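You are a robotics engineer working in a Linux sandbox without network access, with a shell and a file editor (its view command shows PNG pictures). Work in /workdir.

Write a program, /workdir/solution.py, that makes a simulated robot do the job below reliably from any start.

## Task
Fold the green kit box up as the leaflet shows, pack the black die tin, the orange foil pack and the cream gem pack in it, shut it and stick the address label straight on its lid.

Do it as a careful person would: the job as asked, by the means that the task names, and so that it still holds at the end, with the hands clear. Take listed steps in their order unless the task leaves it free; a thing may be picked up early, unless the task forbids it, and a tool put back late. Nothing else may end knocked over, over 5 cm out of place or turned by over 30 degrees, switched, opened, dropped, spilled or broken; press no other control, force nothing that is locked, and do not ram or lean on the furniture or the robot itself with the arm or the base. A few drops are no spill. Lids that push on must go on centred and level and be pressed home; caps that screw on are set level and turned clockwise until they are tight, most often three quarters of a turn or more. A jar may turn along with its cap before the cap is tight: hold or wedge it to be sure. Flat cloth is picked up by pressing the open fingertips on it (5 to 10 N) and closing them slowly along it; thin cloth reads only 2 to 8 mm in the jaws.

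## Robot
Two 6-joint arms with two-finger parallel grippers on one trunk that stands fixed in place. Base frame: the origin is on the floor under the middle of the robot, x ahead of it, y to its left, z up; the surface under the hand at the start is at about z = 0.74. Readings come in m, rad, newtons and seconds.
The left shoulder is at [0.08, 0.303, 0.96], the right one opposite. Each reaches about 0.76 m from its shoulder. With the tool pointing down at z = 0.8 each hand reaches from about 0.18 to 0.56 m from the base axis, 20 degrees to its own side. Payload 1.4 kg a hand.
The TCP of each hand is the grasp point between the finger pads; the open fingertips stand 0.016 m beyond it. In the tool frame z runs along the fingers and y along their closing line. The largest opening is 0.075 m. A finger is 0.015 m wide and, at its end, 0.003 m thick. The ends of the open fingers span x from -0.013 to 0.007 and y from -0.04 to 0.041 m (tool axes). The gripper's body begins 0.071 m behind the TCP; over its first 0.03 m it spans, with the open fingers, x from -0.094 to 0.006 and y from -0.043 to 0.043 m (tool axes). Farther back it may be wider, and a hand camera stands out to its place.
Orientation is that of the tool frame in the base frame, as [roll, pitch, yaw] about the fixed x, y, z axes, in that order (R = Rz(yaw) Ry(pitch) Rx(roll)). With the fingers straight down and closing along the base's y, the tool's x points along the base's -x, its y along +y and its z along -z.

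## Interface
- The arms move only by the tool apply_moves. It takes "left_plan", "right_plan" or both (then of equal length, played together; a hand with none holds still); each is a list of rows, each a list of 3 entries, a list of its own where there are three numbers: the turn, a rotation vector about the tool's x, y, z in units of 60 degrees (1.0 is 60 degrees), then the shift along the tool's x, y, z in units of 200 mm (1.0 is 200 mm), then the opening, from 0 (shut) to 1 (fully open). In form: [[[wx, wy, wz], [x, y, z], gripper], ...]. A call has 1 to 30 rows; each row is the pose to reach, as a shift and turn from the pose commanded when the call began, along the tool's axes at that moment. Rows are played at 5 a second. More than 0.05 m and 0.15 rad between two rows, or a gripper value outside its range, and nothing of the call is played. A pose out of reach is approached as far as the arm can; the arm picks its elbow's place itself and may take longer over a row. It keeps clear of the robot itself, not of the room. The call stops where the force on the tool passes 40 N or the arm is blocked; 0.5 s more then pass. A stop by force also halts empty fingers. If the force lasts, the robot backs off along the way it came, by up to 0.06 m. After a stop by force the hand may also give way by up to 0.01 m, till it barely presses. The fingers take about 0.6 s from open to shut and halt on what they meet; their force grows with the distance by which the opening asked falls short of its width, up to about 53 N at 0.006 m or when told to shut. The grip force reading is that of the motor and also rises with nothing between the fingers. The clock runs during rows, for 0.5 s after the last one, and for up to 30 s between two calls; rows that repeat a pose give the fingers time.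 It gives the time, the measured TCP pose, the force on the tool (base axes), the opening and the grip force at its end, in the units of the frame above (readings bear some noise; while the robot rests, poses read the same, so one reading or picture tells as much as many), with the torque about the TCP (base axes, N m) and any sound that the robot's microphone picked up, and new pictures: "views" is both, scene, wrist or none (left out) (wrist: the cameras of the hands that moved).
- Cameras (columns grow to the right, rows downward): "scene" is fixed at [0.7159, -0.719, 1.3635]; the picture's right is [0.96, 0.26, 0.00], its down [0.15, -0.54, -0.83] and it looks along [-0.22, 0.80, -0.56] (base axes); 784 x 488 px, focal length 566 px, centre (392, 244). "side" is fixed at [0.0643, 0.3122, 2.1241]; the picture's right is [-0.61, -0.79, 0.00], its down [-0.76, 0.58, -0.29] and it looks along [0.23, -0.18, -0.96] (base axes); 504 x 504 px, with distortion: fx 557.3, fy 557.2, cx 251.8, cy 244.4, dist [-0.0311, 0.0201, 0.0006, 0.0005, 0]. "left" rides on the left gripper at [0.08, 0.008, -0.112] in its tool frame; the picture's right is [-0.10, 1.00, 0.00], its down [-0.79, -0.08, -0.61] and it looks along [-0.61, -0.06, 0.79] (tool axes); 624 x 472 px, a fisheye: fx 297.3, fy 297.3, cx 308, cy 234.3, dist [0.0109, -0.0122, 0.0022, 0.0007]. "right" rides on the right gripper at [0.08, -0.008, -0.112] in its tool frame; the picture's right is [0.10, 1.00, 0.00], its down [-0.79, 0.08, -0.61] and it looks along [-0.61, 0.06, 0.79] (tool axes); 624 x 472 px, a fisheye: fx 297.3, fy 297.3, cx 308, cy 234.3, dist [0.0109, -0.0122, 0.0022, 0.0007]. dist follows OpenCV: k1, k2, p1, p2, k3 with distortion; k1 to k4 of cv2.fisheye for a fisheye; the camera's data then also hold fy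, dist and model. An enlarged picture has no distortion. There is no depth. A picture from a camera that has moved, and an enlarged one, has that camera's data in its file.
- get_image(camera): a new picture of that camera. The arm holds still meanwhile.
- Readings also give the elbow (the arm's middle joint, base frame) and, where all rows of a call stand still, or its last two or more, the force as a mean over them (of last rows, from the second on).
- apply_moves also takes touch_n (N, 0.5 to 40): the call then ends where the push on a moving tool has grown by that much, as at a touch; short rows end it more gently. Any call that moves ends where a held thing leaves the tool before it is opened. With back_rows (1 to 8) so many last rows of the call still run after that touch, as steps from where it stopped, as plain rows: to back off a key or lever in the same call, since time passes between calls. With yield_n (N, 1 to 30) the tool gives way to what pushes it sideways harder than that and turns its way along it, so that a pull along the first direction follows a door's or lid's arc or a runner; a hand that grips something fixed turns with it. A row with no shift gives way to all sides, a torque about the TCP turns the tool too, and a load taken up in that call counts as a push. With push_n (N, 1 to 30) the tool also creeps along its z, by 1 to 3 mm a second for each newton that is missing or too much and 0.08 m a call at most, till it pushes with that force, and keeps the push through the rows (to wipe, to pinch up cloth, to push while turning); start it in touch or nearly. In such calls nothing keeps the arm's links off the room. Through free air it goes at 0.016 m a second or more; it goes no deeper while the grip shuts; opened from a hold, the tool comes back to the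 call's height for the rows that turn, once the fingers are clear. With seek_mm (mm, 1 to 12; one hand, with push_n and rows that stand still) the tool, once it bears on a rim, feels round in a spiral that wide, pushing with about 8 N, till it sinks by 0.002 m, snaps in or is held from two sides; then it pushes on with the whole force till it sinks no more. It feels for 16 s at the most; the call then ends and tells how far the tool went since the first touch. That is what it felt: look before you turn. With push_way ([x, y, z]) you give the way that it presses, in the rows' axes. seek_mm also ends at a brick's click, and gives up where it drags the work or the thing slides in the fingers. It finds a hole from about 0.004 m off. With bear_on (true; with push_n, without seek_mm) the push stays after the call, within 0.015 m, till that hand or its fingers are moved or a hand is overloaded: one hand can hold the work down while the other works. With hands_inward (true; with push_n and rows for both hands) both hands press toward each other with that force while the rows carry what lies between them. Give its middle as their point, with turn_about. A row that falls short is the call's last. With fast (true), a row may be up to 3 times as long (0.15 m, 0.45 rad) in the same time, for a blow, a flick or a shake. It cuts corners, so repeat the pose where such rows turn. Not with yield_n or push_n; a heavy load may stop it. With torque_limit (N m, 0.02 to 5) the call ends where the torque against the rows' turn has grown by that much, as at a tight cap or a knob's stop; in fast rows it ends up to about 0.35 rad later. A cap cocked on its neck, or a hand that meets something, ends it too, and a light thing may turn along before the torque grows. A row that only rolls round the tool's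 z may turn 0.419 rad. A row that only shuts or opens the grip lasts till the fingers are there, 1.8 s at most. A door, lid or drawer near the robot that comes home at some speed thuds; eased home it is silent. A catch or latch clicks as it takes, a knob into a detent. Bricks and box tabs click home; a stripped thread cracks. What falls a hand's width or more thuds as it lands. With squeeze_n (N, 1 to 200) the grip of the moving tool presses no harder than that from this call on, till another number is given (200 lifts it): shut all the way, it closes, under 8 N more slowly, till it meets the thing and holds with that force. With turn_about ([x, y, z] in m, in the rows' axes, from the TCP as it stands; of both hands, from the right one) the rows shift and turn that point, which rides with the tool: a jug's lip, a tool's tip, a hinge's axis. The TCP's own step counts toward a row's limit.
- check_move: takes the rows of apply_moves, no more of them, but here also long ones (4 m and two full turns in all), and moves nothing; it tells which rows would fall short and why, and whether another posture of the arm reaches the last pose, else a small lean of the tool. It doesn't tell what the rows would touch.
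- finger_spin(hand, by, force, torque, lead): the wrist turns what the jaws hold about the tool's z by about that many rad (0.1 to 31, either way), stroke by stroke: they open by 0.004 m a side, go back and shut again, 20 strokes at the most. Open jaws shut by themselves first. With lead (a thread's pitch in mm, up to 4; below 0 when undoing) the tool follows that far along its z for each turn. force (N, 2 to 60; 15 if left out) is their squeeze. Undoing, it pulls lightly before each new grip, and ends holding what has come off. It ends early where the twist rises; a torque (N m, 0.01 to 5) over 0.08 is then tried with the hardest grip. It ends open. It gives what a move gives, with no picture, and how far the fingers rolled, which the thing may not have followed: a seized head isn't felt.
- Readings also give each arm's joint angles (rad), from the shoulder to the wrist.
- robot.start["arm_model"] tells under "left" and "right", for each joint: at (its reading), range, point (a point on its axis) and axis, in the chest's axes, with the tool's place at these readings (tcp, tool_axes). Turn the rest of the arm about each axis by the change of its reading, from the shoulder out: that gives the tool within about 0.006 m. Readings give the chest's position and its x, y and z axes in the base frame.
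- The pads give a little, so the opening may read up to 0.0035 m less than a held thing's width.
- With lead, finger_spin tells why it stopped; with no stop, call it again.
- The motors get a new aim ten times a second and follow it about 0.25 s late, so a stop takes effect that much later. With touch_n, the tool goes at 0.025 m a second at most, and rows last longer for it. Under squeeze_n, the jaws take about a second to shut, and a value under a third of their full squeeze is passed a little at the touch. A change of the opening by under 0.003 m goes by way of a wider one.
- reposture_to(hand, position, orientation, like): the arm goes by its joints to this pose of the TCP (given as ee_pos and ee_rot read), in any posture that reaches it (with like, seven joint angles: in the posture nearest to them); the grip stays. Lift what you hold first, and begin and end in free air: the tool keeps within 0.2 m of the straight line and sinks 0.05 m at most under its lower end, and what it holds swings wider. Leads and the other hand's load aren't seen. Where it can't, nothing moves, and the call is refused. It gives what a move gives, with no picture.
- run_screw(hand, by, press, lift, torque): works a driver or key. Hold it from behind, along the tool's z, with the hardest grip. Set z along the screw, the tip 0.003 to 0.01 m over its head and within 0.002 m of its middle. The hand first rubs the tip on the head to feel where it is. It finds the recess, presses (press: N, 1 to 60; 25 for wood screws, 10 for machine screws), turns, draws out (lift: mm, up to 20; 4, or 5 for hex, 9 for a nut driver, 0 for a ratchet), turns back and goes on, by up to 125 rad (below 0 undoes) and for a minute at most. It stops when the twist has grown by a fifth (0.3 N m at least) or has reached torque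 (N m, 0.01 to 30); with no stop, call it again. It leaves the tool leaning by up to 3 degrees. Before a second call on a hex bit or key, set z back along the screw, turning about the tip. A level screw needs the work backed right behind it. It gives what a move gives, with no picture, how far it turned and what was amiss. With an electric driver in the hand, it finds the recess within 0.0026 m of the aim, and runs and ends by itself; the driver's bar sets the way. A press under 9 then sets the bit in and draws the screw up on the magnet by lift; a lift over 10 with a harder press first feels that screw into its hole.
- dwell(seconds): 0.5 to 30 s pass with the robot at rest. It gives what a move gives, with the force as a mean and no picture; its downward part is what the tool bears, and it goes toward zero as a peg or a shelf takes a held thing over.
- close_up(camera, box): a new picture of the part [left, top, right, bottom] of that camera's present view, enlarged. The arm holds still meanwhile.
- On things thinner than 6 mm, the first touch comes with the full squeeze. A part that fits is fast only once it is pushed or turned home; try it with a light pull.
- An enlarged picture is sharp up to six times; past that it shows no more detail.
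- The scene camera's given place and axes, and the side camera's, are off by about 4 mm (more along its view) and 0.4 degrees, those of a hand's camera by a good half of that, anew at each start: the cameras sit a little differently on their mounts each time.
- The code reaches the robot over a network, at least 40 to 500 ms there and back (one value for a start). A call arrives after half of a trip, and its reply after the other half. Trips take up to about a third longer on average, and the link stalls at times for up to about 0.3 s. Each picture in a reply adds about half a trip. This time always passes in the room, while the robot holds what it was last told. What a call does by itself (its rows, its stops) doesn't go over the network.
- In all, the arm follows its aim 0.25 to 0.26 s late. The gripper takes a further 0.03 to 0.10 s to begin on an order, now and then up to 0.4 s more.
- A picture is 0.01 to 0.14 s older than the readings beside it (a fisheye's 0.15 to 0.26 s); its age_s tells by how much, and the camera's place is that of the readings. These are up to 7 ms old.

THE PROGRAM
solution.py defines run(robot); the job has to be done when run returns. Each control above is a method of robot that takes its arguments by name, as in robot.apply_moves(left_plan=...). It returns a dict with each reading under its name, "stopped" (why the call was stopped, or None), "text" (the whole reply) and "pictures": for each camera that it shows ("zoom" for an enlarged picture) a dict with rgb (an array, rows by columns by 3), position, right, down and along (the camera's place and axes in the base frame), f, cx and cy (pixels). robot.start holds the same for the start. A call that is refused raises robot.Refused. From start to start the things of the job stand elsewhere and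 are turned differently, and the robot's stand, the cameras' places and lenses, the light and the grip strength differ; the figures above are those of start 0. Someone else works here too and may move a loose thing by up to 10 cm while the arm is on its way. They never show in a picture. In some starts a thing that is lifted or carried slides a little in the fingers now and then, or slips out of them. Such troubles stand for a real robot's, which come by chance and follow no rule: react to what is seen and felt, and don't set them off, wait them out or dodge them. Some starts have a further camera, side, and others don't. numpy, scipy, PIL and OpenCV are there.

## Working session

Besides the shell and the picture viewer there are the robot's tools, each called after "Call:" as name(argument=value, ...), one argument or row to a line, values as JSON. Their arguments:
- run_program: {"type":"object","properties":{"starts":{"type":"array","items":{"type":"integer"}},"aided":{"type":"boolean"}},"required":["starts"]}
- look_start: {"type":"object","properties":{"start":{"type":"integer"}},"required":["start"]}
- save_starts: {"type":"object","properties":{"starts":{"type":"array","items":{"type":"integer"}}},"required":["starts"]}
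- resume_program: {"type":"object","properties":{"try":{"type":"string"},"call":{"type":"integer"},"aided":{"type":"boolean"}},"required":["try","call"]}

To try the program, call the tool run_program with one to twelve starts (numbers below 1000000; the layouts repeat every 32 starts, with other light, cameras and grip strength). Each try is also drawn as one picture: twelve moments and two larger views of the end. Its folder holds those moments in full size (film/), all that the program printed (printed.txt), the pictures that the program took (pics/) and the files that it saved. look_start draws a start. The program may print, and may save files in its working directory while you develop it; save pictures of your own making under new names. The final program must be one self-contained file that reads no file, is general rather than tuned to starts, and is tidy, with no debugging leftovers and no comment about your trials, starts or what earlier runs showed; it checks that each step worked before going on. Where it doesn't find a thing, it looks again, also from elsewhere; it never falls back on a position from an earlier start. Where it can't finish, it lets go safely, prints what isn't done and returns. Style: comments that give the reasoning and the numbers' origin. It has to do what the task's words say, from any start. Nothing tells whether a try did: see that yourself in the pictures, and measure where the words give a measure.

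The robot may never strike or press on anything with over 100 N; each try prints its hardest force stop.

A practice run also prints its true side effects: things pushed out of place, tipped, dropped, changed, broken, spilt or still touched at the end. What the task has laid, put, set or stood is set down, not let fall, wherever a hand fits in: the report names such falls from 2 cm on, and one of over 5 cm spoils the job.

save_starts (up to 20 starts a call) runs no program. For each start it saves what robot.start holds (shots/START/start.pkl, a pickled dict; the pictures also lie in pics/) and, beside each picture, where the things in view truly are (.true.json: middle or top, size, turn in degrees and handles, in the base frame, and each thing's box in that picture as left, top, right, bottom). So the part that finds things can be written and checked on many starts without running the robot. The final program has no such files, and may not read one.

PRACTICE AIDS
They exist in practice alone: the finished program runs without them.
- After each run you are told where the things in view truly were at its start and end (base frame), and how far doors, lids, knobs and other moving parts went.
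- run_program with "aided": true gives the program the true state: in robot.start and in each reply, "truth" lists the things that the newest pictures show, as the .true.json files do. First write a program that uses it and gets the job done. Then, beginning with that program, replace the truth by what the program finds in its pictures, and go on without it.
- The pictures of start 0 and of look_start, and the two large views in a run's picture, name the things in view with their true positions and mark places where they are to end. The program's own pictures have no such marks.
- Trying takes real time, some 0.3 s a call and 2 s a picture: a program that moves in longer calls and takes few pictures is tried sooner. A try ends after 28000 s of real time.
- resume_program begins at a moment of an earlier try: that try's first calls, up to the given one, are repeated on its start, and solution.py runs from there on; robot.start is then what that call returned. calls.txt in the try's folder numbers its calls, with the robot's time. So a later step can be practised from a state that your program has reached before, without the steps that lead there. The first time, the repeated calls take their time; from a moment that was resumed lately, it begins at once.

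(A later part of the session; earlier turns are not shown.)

View /tmp/a.png

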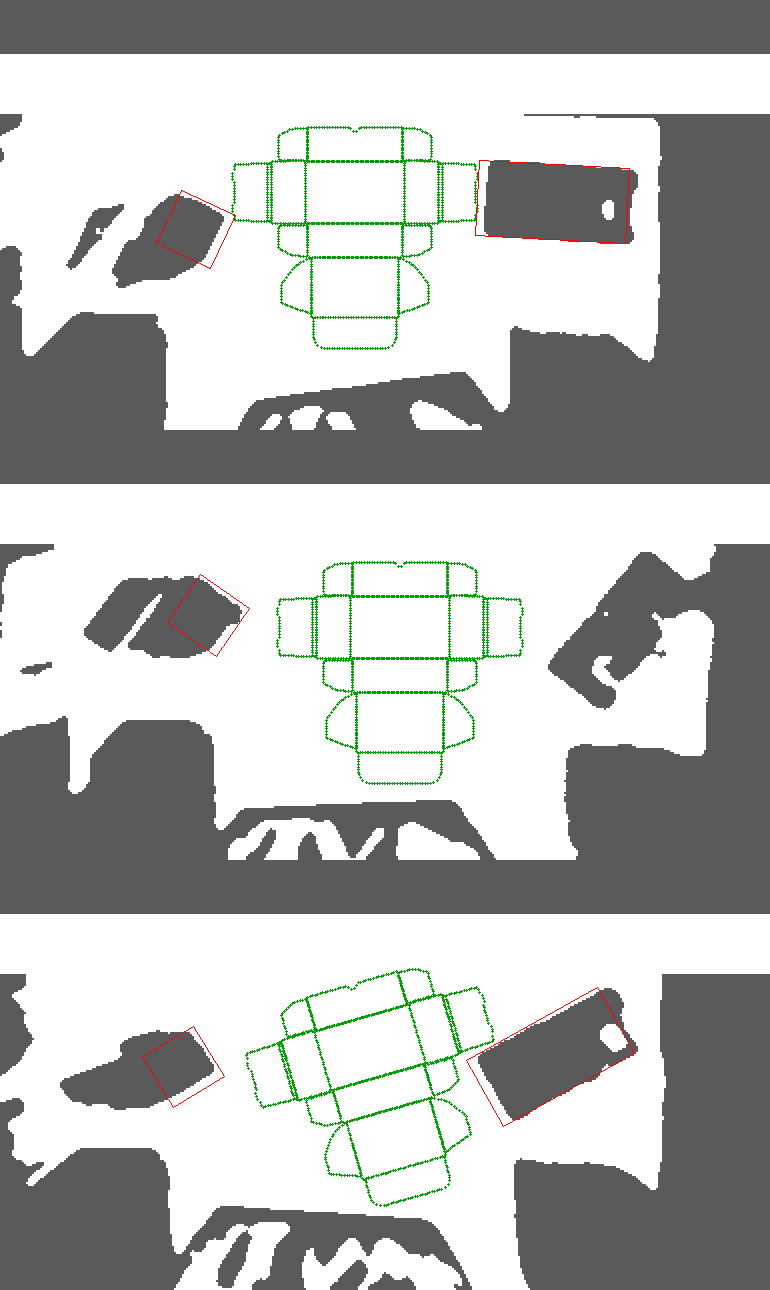

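```bash
cd /workdir; ls; wc -l src/*
```

```text
__pycache__
bak
ck
dev
lg.sh
mk.sh
pics
prog.py
runs
shots
sm.sh
solution.py
src
start0
   109 src/1_geo.py
   325 src/2_arm.py
   426 src/3_see.py
   412 src/4_job.py
   391 src/5_fold.py
   212 src/6_pack.py
   180 src/7_shut.py
   155 src/8_label.py
    38 src/9_run.py
  2248 total
```

```bash
cd /workdir; cat src/4_job.py
```

```text
# ---------------------------------------------------------------------------- the job

# A crease keeps about 0.6 of what it is bent beyond 10 degrees, so a panel that is to stand
# upright is folded over to 150 or so. It resists with about 1.8 N mm for each mm of its length.
CREASE = 1.8
NEAR = -Y  # toward the robot, in the box's frame
WORK = flat_pose(400, 0, -90)  # about where the box is worked
CELL = 4  # of the map of the table
TRUNK = 110  # the front of the robot's trunk
FEEDER = np.array([120, 118, 75])
LEFT_END = [(-245, y, 0) for y in (-20, 0, 20)]  # where the hands pass the blank's ends
RIGHT_END = [(245, y, 0) for y in (-20, 20, 60)]
LYING = np.array([0, 0, 1, 1, 1, 0])  # the ways in which a thing on the table can move


def aim(frame, place, lean=(0, 0), camera=NEAR, width=0, point=TIP, force=(0, 0, 0)):
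    """The goal that puts a point of the tool at a place in a frame.

    The fingers point down, but the wrist leans toward the frame's x and y by the two angles
    of lean. The hand's camera is on the given side, and the jaws close across that way.
    """
    camera, lean = unit(camera), np.r_[lean, 0]
    across = np.cross(Z, camera)
    turn = (frame[:3, :3] @ rotation(-camera * (lean @ across)) @ rotation(across * (lean @ camera))
            @ np.array([camera, -across, -Z]).T)
    return Goal(pose(turn, carry(frame, place) - turn @ point), width, frame[:3, :3] @ force, point)


def fingertip(camera, way, width, x=0):
    """The end of that finger which lies on the given side."""
    return x, -np.sign(np.cross(Z, camera) @ way) * (width / 2 + 1), TIP[2]


def resistance(angle, span, lever):
    """The force that bends a crease of this length, at a lever; it is elastic up to 10 degrees."""
    return CREASE * span / lever * np.clip(angle / 10, 0, 1)


class Station:
    """The arms and the box, with the moves and looks that all steps use."""

    def __init__(self, robot):
        self.rig, self.box = Rig(robot), kit_box()
        self.left, self.right = self.rig.arms
        self.angles = self.box.angles
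        self.label = address_label()
        self.dip = 0  # the degrees by which a prising hand lowers its outer finger

    def go(self, paths, **options):
        self.rig.go(paths, **options)

    def arm(self, side):
        return self.right if side > 0 else self.left

    def at(self, *arguments, **named):
        return aim(self.box.place, *arguments, **named)

    def panel(self, name, angles):
        """Where a panel lies in the box's frame at the given crease angles."""
        return self.box.folded(angles)[name]

    def miss(self, arm):
        """How far a hand's working point is from its goal, in the box's axes."""
        point = arm.goal.point
        return (carry(arm.tool, point) - carry(arm.goal.tool, point)) @ self.box.place[:3, :3]

    @staticmethod
    def over(goal, height=110):
        """The goal lifted clear of the walls and the feeder, which stand 75 mm high."""
        return goal.but(force=(0, 0, 0)).shifted(Z * max(0, height - carry(goal.tool, TIP)[2]))

    def travel(self, arm, goal, height=110):
        return [self.over(arm.goal, height), self.over(goal, height), goal]

    def aside(self, arm, x=205, y=-35, z=130):
        """Out of the other hand's way, with the box in view."""
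        return aim(pose(WORK[:3, :3], self.box.place[:3, 3]), (arm.side * x, y, z), (arm.side * 10, 0))

    def clears_wall(self, arm, goal):
        centres, radii = arm.balls(goal)
        return (centres[:, 1] + radii).max() < self.wall

    def overlook(self, arm, spot, height=135):
        """A look at a spot of the table, which is to lie between the camera and the fingers.

        For a far spot the hand leans, since an arm near full stretch is unsteady.
        """
        way = np.r_[spot[:2], 0] - arm.foot
        out, lean = unit(way), np.interp(norm(way), (320, 520), (0, 30))
        for far in np.arange(min(norm(way) + 60, 370 + 3 * lean), 200, -15):
            goal = aim(np.eye(4), arm.foot + out * far + Z * height, -out[:2] * lean, -out)
            if self.clears_wall(arm, goal):
                return goal
            lean = min(30, lean + 5)
        return self.aside(arm)

    def park(self, *arms, **place):
        paths = {}
        for arm in arms:  # the hand turns only once it is out beside the lid
            high, end = self.over(arm.goal), self.aside(arm, **place)
            paths[arm] = [high, high.shifted(0.8 * (carry(end.tool, TIP) - carry(high.tool, TIP))), end]
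        self.go(paths, rest=1)
        for arm in arms:
            self.rig.sync(arm)

    def pinch(self, arm, goal, gap=30, height=110, back=35):
        """Slide the open jaws over a panel and shut them on it."""
        wide = goal.but(width=gap)
        self.go({arm: self.travel(arm, wide.backed(back), height) + [wide]})
        self.go({arm: [goal.but(width=0)]}, squeeze_n=200)
        if not 1 < arm.width < 5:  # 3 mm card reads a little over 2
            raise Blocked(f'the {arm.name} jaws did not shut on card')

    def press(self, arm, goal, force, give=0, **options):
        """Press down at a goal. Each mm of error in height would add 3 N, so feel for it first."""
        self.go({arm: [goal.shifted(Z * 3), goal.but(force=-Z * min(force, 12))]}, step=4, **options)
        felt = carry(arm.tool, goal.point)[2] - carry(goal.tool, goal.point)[2]
        goal = goal.shifted(Z * (np.clip(felt, -6, 6) - give))
        self.go({arm: [goal.but(force=-Z * (force + 12) / 2), goal.but(force=-Z * force)]}, **options)

    def release(self, arm, gap=22, back=45):
        wide = arm.goal.but(width=gap, force=(0, 0, 0))
        self.go({arm: [wide, wide, wide.backed(back)]}, squeeze_n=200)

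    def views(self):
        return [self.rig.view(camera) for camera in ('left', 'right', 'scene')]

    def look(self, moved=None):
        """Fit the box to new pictures; moved gives creases that have turned, and about how far."""
        self.track(self.views(), moved or {})

    def rest(self, moved=None):
        self.park(*self.rig.arms)
        self.look(moved)

    def track(self, views, moved):
        self.angles.update(moved)
        # Panels that lie low keep their angles; standing ones get nudged and creep.
        low = {name: frame[2, 2] > cos(25) and abs(frame[2, 3]) < 60
               for name, frame in self.box.folded(self.angles).items()}
        doubts = {name: 10 if name in moved else 0.3 if low[name] else 3 for name in self.angles}
        # First the place, from the panels that have not moved; then crease by crease outward.
        box, loose = self.box, LYING * (0, 0, 3, 8, 8, 0)
        unknown = [name for name in box.names if name in moved and 'top' not in name]
        steady, before = ~box.riding(unknown), box.place
        share, place = box.fit(views, loose, reaches=(14, 8, 5), only=steady)[0], box.place
        if share < 0.4:  # it has been pushed, or someone has moved it
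            box.place = before
            box.search(views, 130, range(-40, 41, 4), 5)
            if box.fit(views, loose, reaches=(14, 8, 5), only=steady)[0] < share:
                box.place = place
        while unknown:
            name = unknown.pop(0)
            if name == 'lid':  # a shut lid shows hardly any edges
                choices = [{'lid': lid, 'flap': flap}
                           for lid in range(0, 97, 8) for flap in range(0, 106, 15)]
                box.outline(views, choices, carry(box.frames()[box.names.index('lid')], Y * 130.5), 190)
                doubts.update(lid=3, flap=5)
                unknown = [name for name in unknown if name != 'flap']
                continue
            choices = [{name: angle} for angle in range(-48 if 'ear' in name else -8, 126, 4)]
            if 'inner' in name:  # a wall's top is too narrow to be found, so it bends along
                choices = [{name: angle, name.replace('inner wall', 'wall top'): max(0, angle - 20) * 9 / 7}
                           for angle in np.r_[0:20:4, 20:96:2]]
            expected = {crease: self.angles[crease] for crease in choices[0]}
            box.scan(views, [expected] + choices, box.riding([name]))
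        return box.fit(views, loose, doubts, (8, 5, 3, 2))

    def back_off(self):
        """Let go of any card and draw both hands back the way they point."""
        for arm in self.rig.arms:
            if carry(arm.tool, TIP)[2] < 110:
                self.release(arm, max(arm.width, 22), 40)
        self.park(*self.rig.arms)


class Survey(Station):
    """Measuring the arms, mapping the table and bringing the blank to where it is worked."""

    # Looks at the blank, in WORK and mirrored for the left arm: the fingertips' place, the lean
    # and the camera's side. They span the postures that the folding uses.
    LOOKS = [((200, -60, 200), (10, 0), (0, -1)), ((130, -40, 130), (25, -10), (0, -1)),
             ((150, -20, 130), (50, 0), (0, -1)), ((200, 60, 140), (35, -35), (0, -1)),
             ((120, 0, 150), (20, -25), (0, -1)), ((150, 40, 190), (25, -20), (1, -1)),
             ((130, 30, 150), (50, -25), (1, 0)), ((130, -40, 150), (35, -10), (1, 0)),
             ((140, 0, 170), (8, 0), (1, 0)), ((180, -80, 170), (0, 10), (0, -1)),
             ((240, -20, 190), (10, -10), (-1, -2))]

    def survey(self):
        for _ in range(3):
            views, scenes = [], []
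            for k, ((x, y, z), (out, away), (side, ahead)) in enumerate(self.LOOKS):
                self.go({arm: [aim(WORK, (arm.side * x, y, z), (arm.side * out, away),
                                   (arm.side * side, ahead, 0))] for arm in self.rig.arms}, rest=3)
                for arm in self.rig.arms:
                    self.rig.sync(arm)
                views += [self.rig.view(arm.name) for arm in self.rig.arms]
                if k % 5 == 0:
                    scenes.append(self.rig.view('scene'))
            if self.calibrate(views, scenes):
                self.chart(views)
                # Turned by over 10 degrees, the blank brings a hand's camera too near the trunk for
                # the front wall and the ears. So it is turned only for the steps that need room.
                self.square, self.roomy = self.workplace([-90]), self.workplace([-106, -102, -90, -78, -74])
                self.target = self.roomy
                return
        raise Unfinished('the blank was not seen well enough to measure the arms')

    def calibrate(self, views, scenes):
        """Find the blank, and the arms' errors that make all pictures of it agree."""
        box = self.box
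        box.place = flat_pose(420, 0, 0)
        box.search(scenes + views[:6], 240, range(0, 360, 6), 6)
        for rough in (True, False):
            blank, sights = box.place, []
            for view in views:
                view.camera, view.doubt = view.placed(view.arm.errors), np.repeat([3, 15], 3)
                if rough:  # an unmeasured hand may be 6 degrees off, too far for a fit of edges
                    box.search([view], 72, range(-9, 10, 3), 4)
                    view.camera, box.place = blank @ inverse(box.place) @ view.camera, blank
                share, count, covariance = box.fit([view], np.zeros(6), reaches=(20, 12, 8, 5, 3, 2, 2))
                if share > 0.6 and count > 80:
                    # The joints' friction leaves about 0.1 degree and 0.4 mm unexplained.
                    spread = covariance[6:, 6:] + np.diag(np.repeat([0.1, 0.4], 3) ** 2)
                    sights.append((view, np.linalg.inv(np.linalg.cholesky(spread))))
                box.place = blank
            if any(sum(view.arm is arm for view, _ in sights) < 7 for arm in self.rig.arms):
                return False
            misfit = self.adjust(sights, blank)
        for view in views:
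            view.camera = view.placed(view.arm.errors)
        for view in scenes:
            view.doubt = np.repeat([0.5, 6], 3)
        self.rig.scene_error = max((box.fit([view], np.zeros(6))[1], k, inverse(view.given) @ view.camera)
                                   for k, view in enumerate(scenes))[2]
        for arm in self.rig.arms:
            arm.goal = Goal(arm.truth(arm.command), arm.goal.width)
        return misfit < 2.5  # more means that the blank did not lie still

    def adjust(self, sights, blank):
        """Least squares for both arms' errors and the blank's place; gives the misfit left."""
        sizes = np.r_[ERROR_SIZES, ERROR_SIZES, 10, 30, 30]

        def unpack(x):
            x = x * sizes
            errors = dict(zip(self.rig.arms, x[:-3].reshape(2, -1)))
            return errors, twist(np.r_[0, 0, x[-3:], 0], blank[:3, 3])

        def misses(x):
            errors, moved = unpack(x)
            result = []
            for view, scale in sights:
                seen, told = moved @ view.camera, view.placed(errors[view.arm])
                result.append(scale @ np.r_[rotation_vector(seen[:3, :3] @ told[:3, :3].T),
                                            seen[:3, 3] - told[:3, 3]])
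            return np.array(result)

        x, weights = np.zeros(len(sizes)), np.ones(len(sights))
        for stage in range(6):
            miss = misses(x)
            if stage < 3:
                slopes = np.stack([(misses(x + step) - miss) / 0.01 for step in np.eye(len(x)) * 0.01], -1)
            if stage > 1:
                weights = 1 / (1 + (miss ** 2).mean(1) / 4)
            weighted = slopes * weights[:, None, None]
            x -= np.linalg.solve(np.einsum('vij,vik->jk', weighted, slopes) + np.eye(len(x)),
                                 np.einsum('vij,vi->j', weighted, miss) + x)
        errors, moved = unpack(x)
        for arm in self.rig.arms:
            arm.errors = errors[arm]
        self.box.place = moved @ blank
        return np.percentile(np.sqrt((misses(x) ** 2).mean(1)), 80)

    def chart(self, views):
        """Map how far each spot of the table is from anything on it, and find the loose things."""
        ground = grid(np.arange(0, 860, CELL), np.arange(-680, 860, CELL))
        seen = bare = light = wood = 0
        for view in views:
            colours, sees = view.colours(ground), view.sees(ground)
            plain = sees & is_wood(colours)
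            seen, bare = seen + sees, bare + (plain | sees & is_card(colours))
            wood, light = wood + plain, light + plain * colours[..., 1]
        # A tall thing hides other spots from each side, so a spot is free if a third see it so.
        taken = cv2.medianBlur((bare < 0.35 * seen).astype(np.uint8), 5)
        taken[:230 // CELL] = 0  # beyond the table's near edge there is only the robot's trunk
        taken[:TRUNK // CELL] = 1
        inside, outside = (cv2.distanceTransform(part, cv2.DIST_L2, 3) for part in (taken, 1 - taken))
        self.room = (outside - inside) * CELL
        # The room's wall stands at the table's left end.
        strip = slice(340 // CELL, 560 // CELL)
        self.wall = ground[0, wood[strip].sum(0) > 0.3 * seen[strip].sum(0), 1].max()
        # The floor is wooden too, but darker: the table's near edge is a step in brightness
        # that runs across at least 200 mm of the middle.
        light = np.where(wood > 3, light / np.maximum(wood, 1), np.nan)[:, abs(ground[0, :, 1]) < 400]
        darker, valid = light[:-8] < 0.85 * light[8:], np.isfinite(light[:-8] + light[8:])
        rows = np.flatnonzero((darker.sum(1) > 0.6 * valid.sum(1)) & (darker.sum(1) > 200 / CELL))
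        rows = rows[rows < 420 / CELL]
        self.near_edge = rows.max() * CELL + 8 if len(rows) else 0
        self.label.place = flat_pose(450, -380, -90, FEEDER[2])
        self.label.search([view for view in views if view.arm is self.right], 200, range(-88, 90, 4), 4)
        self.feeder = self.label.place

    def clearance(self, points):
        cells = np.clip((points[..., :2] + (0, 680)) / CELL + 0.5, 0, np.array(self.room.shape) - 1)
        return self.room[cells[..., 0].astype(int), cells[..., 1].astype(int)]

    def crowding(self, places, yaw):
        """By how much the blank, at each of these places, lacks 10 mm of room all round."""
        rim = carry(flat_pose(0, 0, yaw), np.c_[self.box.rim[::2, 1:3], 0 * self.box.rim[::2, 0]])
        return np.maximum(0, 10 - self.clearance(places[:, None] + rim).min(1))

    def feeder_gap(self, points):
        """How far points are from the label and its feeder, whose middle is 38 mm further on."""
        offsets = carry(inverse(self.feeder), points)[..., :2]
        return np.minimum(norm(np.maximum(0, abs(offsets) - (30, 45))),
                          norm(np.maximum(0, abs(offsets - (0, 38)) - FEEDER[:2] / 2)))

    def clears_feeder(self, arm, goal):
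        """Leaves 10 mm, since the map has the feeder's corners only to about that."""
        centres, radii = arm.balls(goal)
        above = np.maximum(0, centres[:, 2] - FEEDER[2])
        return (np.hypot(self.feeder_gap(centres), above) > radii + 10).all()

    def workplace(self, yaws):
        """Where the blank is best folded: in reach, with room for the hands at both its ends."""
        places = grid(np.arange(365, 421, 5), np.arange(-120, 121, 5)).reshape(-1, 3)

        def cost(yaw):
            def spots(points):
                return places[:, None] + carry(flat_pose(0, 0, yaw), points)

            # A finger stands 15 mm beyond the left end, beside the low board. At the right end the
            # whole hand has to pass the feeder. Wherever a finger presses, there must be table.
            room = self.clearance(spots(LEFT_END)).min(1)
            gap = self.feeder_gap(spots(RIGHT_END)).min(1)
            nearest = spots([(0, -78, 0), (-250, -10, 0), (250, -10, 0)])[..., 0].min(1)
            lacks = np.maximum(0, [22 - room, 55 - gap, 105 - gap, self.near_edge - nearest,
                                   375 - places[:, 0]])
            return (self.crowding(places, yaw) + (2, 2, 0.2, 2, 1.5) @ lacks + 3 * abs(yaw + 90)
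                    + ((places[:, 0] - 388) / 15) ** 2 + ((places[:, 1] + 10) / 40) ** 2)

        turn, place = divmod(np.argmin([cost(yaw) for yaw in yaws]), len(places))
        return flat_pose(*places[place, :2], yaws[turn])

    def place_blank(self):
        """Turn the blank's lid away from the robot, at each stage where there is most room."""
        places = grid(np.arange(330, 531, 10), np.arange(-160, 161, 10)).reshape(-1, 3)
        close_goes = 0
        for attempt in range(24):
            here, yaw = self.box.place[:3, 3], yaw_of(self.box.place)
            turn, goal = wrap(yaw_of(self.target) - yaw), self.target[:3, 3]
            # It is to lie within 3 degrees and 6 mm. A short drag may not move it, so close goes
            # get longer each time; where it still does not move, up to three times that will do.
            off = max(abs(turn) / 3, abs(goal - here)[:2].max() / 6)
            if off < np.interp(close_goes, (2, 6), (1, 3)):
                return
            if abs(turn) > 25:
                cost = sum(self.crowding(places, yaw + ahead)
                           for ahead in np.linspace(0, np.clip(turn, -45, 45), 5))
                goal = places[(cost + 0.1 * norm(places - here) + 0.1 * norm(places - goal)).argmin()]
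                if norm(goal - here) > 35 and attempt < 14:  # first make room for the turn
                    turn = 0
            shift = self.next_shift(goal, yaw + np.clip(turn, -30, 30), attempt < 14)
            # The tips slip on the card about as much as the card does on the table.
            gain = 2 + (min(close_goes, 3) if off < 2 else 0)
            self.drag(np.clip(gain * turn, -60, 60), 0.9 * gain * shift)
            self.find_blank(yaw + np.clip(turn, -30, 30), here + shift)
            close_goes += off < 3
        raise Unfinished('the blank could not be turned to face the robot')

    def next_shift(self, goal, yaw, careful):
        """Up to 50 mm toward a goal; if careful, round what the blank would otherwise push along."""
        here = self.box.place[:3, 3]
        if norm(goal - here) < 20:
            return goal - here
        shifts = grid(np.arange(-50, 51, 5), np.arange(-50, 51, 5)).reshape(-1, 3)
        shifts = shifts[(norm(shifts) > 10) & (norm(shifts) <= 50)]
        crowding = sum(np.maximum(self.crowding(here + shifts * part, yaw), self.crowding(goal[None], yaw))
                       for part in (0.5, 1))
        return shifts[(norm(here + shifts - goal) + 1.5 * careful * crowding).argmin()]

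    def drag(self, turn, shift):
        """Press two fingertips on the blank's flat side walls and slide them."""
        middle = pose(WORK[:3, :3], carry(self.box.place, Y * 10))
        shift = WORK[:3, :3].T @ shift
        lean = np.interp(middle[0, 3], (330, 430), (10, -12))  # keeps the cameras off the trunk
        radius = 135 if self.angles['front wall'] > 30 else 115  # clear of any standing ears

        def spot(arm, part):
            return rotation(Z * turn * (part - 0.5)) @ X * arm.side * radius + shift * part

        def at(arm, part, z, down=0, pull=0):
            way = unit(spot(arm, part + 0.01) - spot(arm, part))
            return aim(middle, spot(arm, part) + Z * z, (arm.side * 20, lean), force=way * pull - Z * down)

        arms = self.rig.arms
        with suppress(Blocked):  # the next look tells how far the blank has come
            self.go({arm: self.travel(arm, at(arm, 0, 14), 60) for arm in arms})
            self.go({arm: [at(arm, 0, 3), at(arm, 0, 2, 8)] for arm in arms}, step=6)
            self.go({arm: [at(arm, part, 2, 8, 5) for part in np.linspace(0, 1, 7)] + [at(arm, 1, 3, 3)]
                     for arm in arms}, step=15)
        self.go({arm: [self.over(arm.goal, 25), aim(WORK, (arm.side * 150, -20, 150), (arm.side * 10, 0))]
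                 for arm in arms}, rest=1)
        for arm in arms:
            self.rig.sync(arm)

    def find_blank(self, yaw, place):
        views = [self.rig.view(arm.name) for arm in self.rig.arms]
        self.box.place = flat_pose(*place[:2], yaw)
        self.box.search(views, 160, range(-44, 45, 4), 5)
        self.track(views, {})
```

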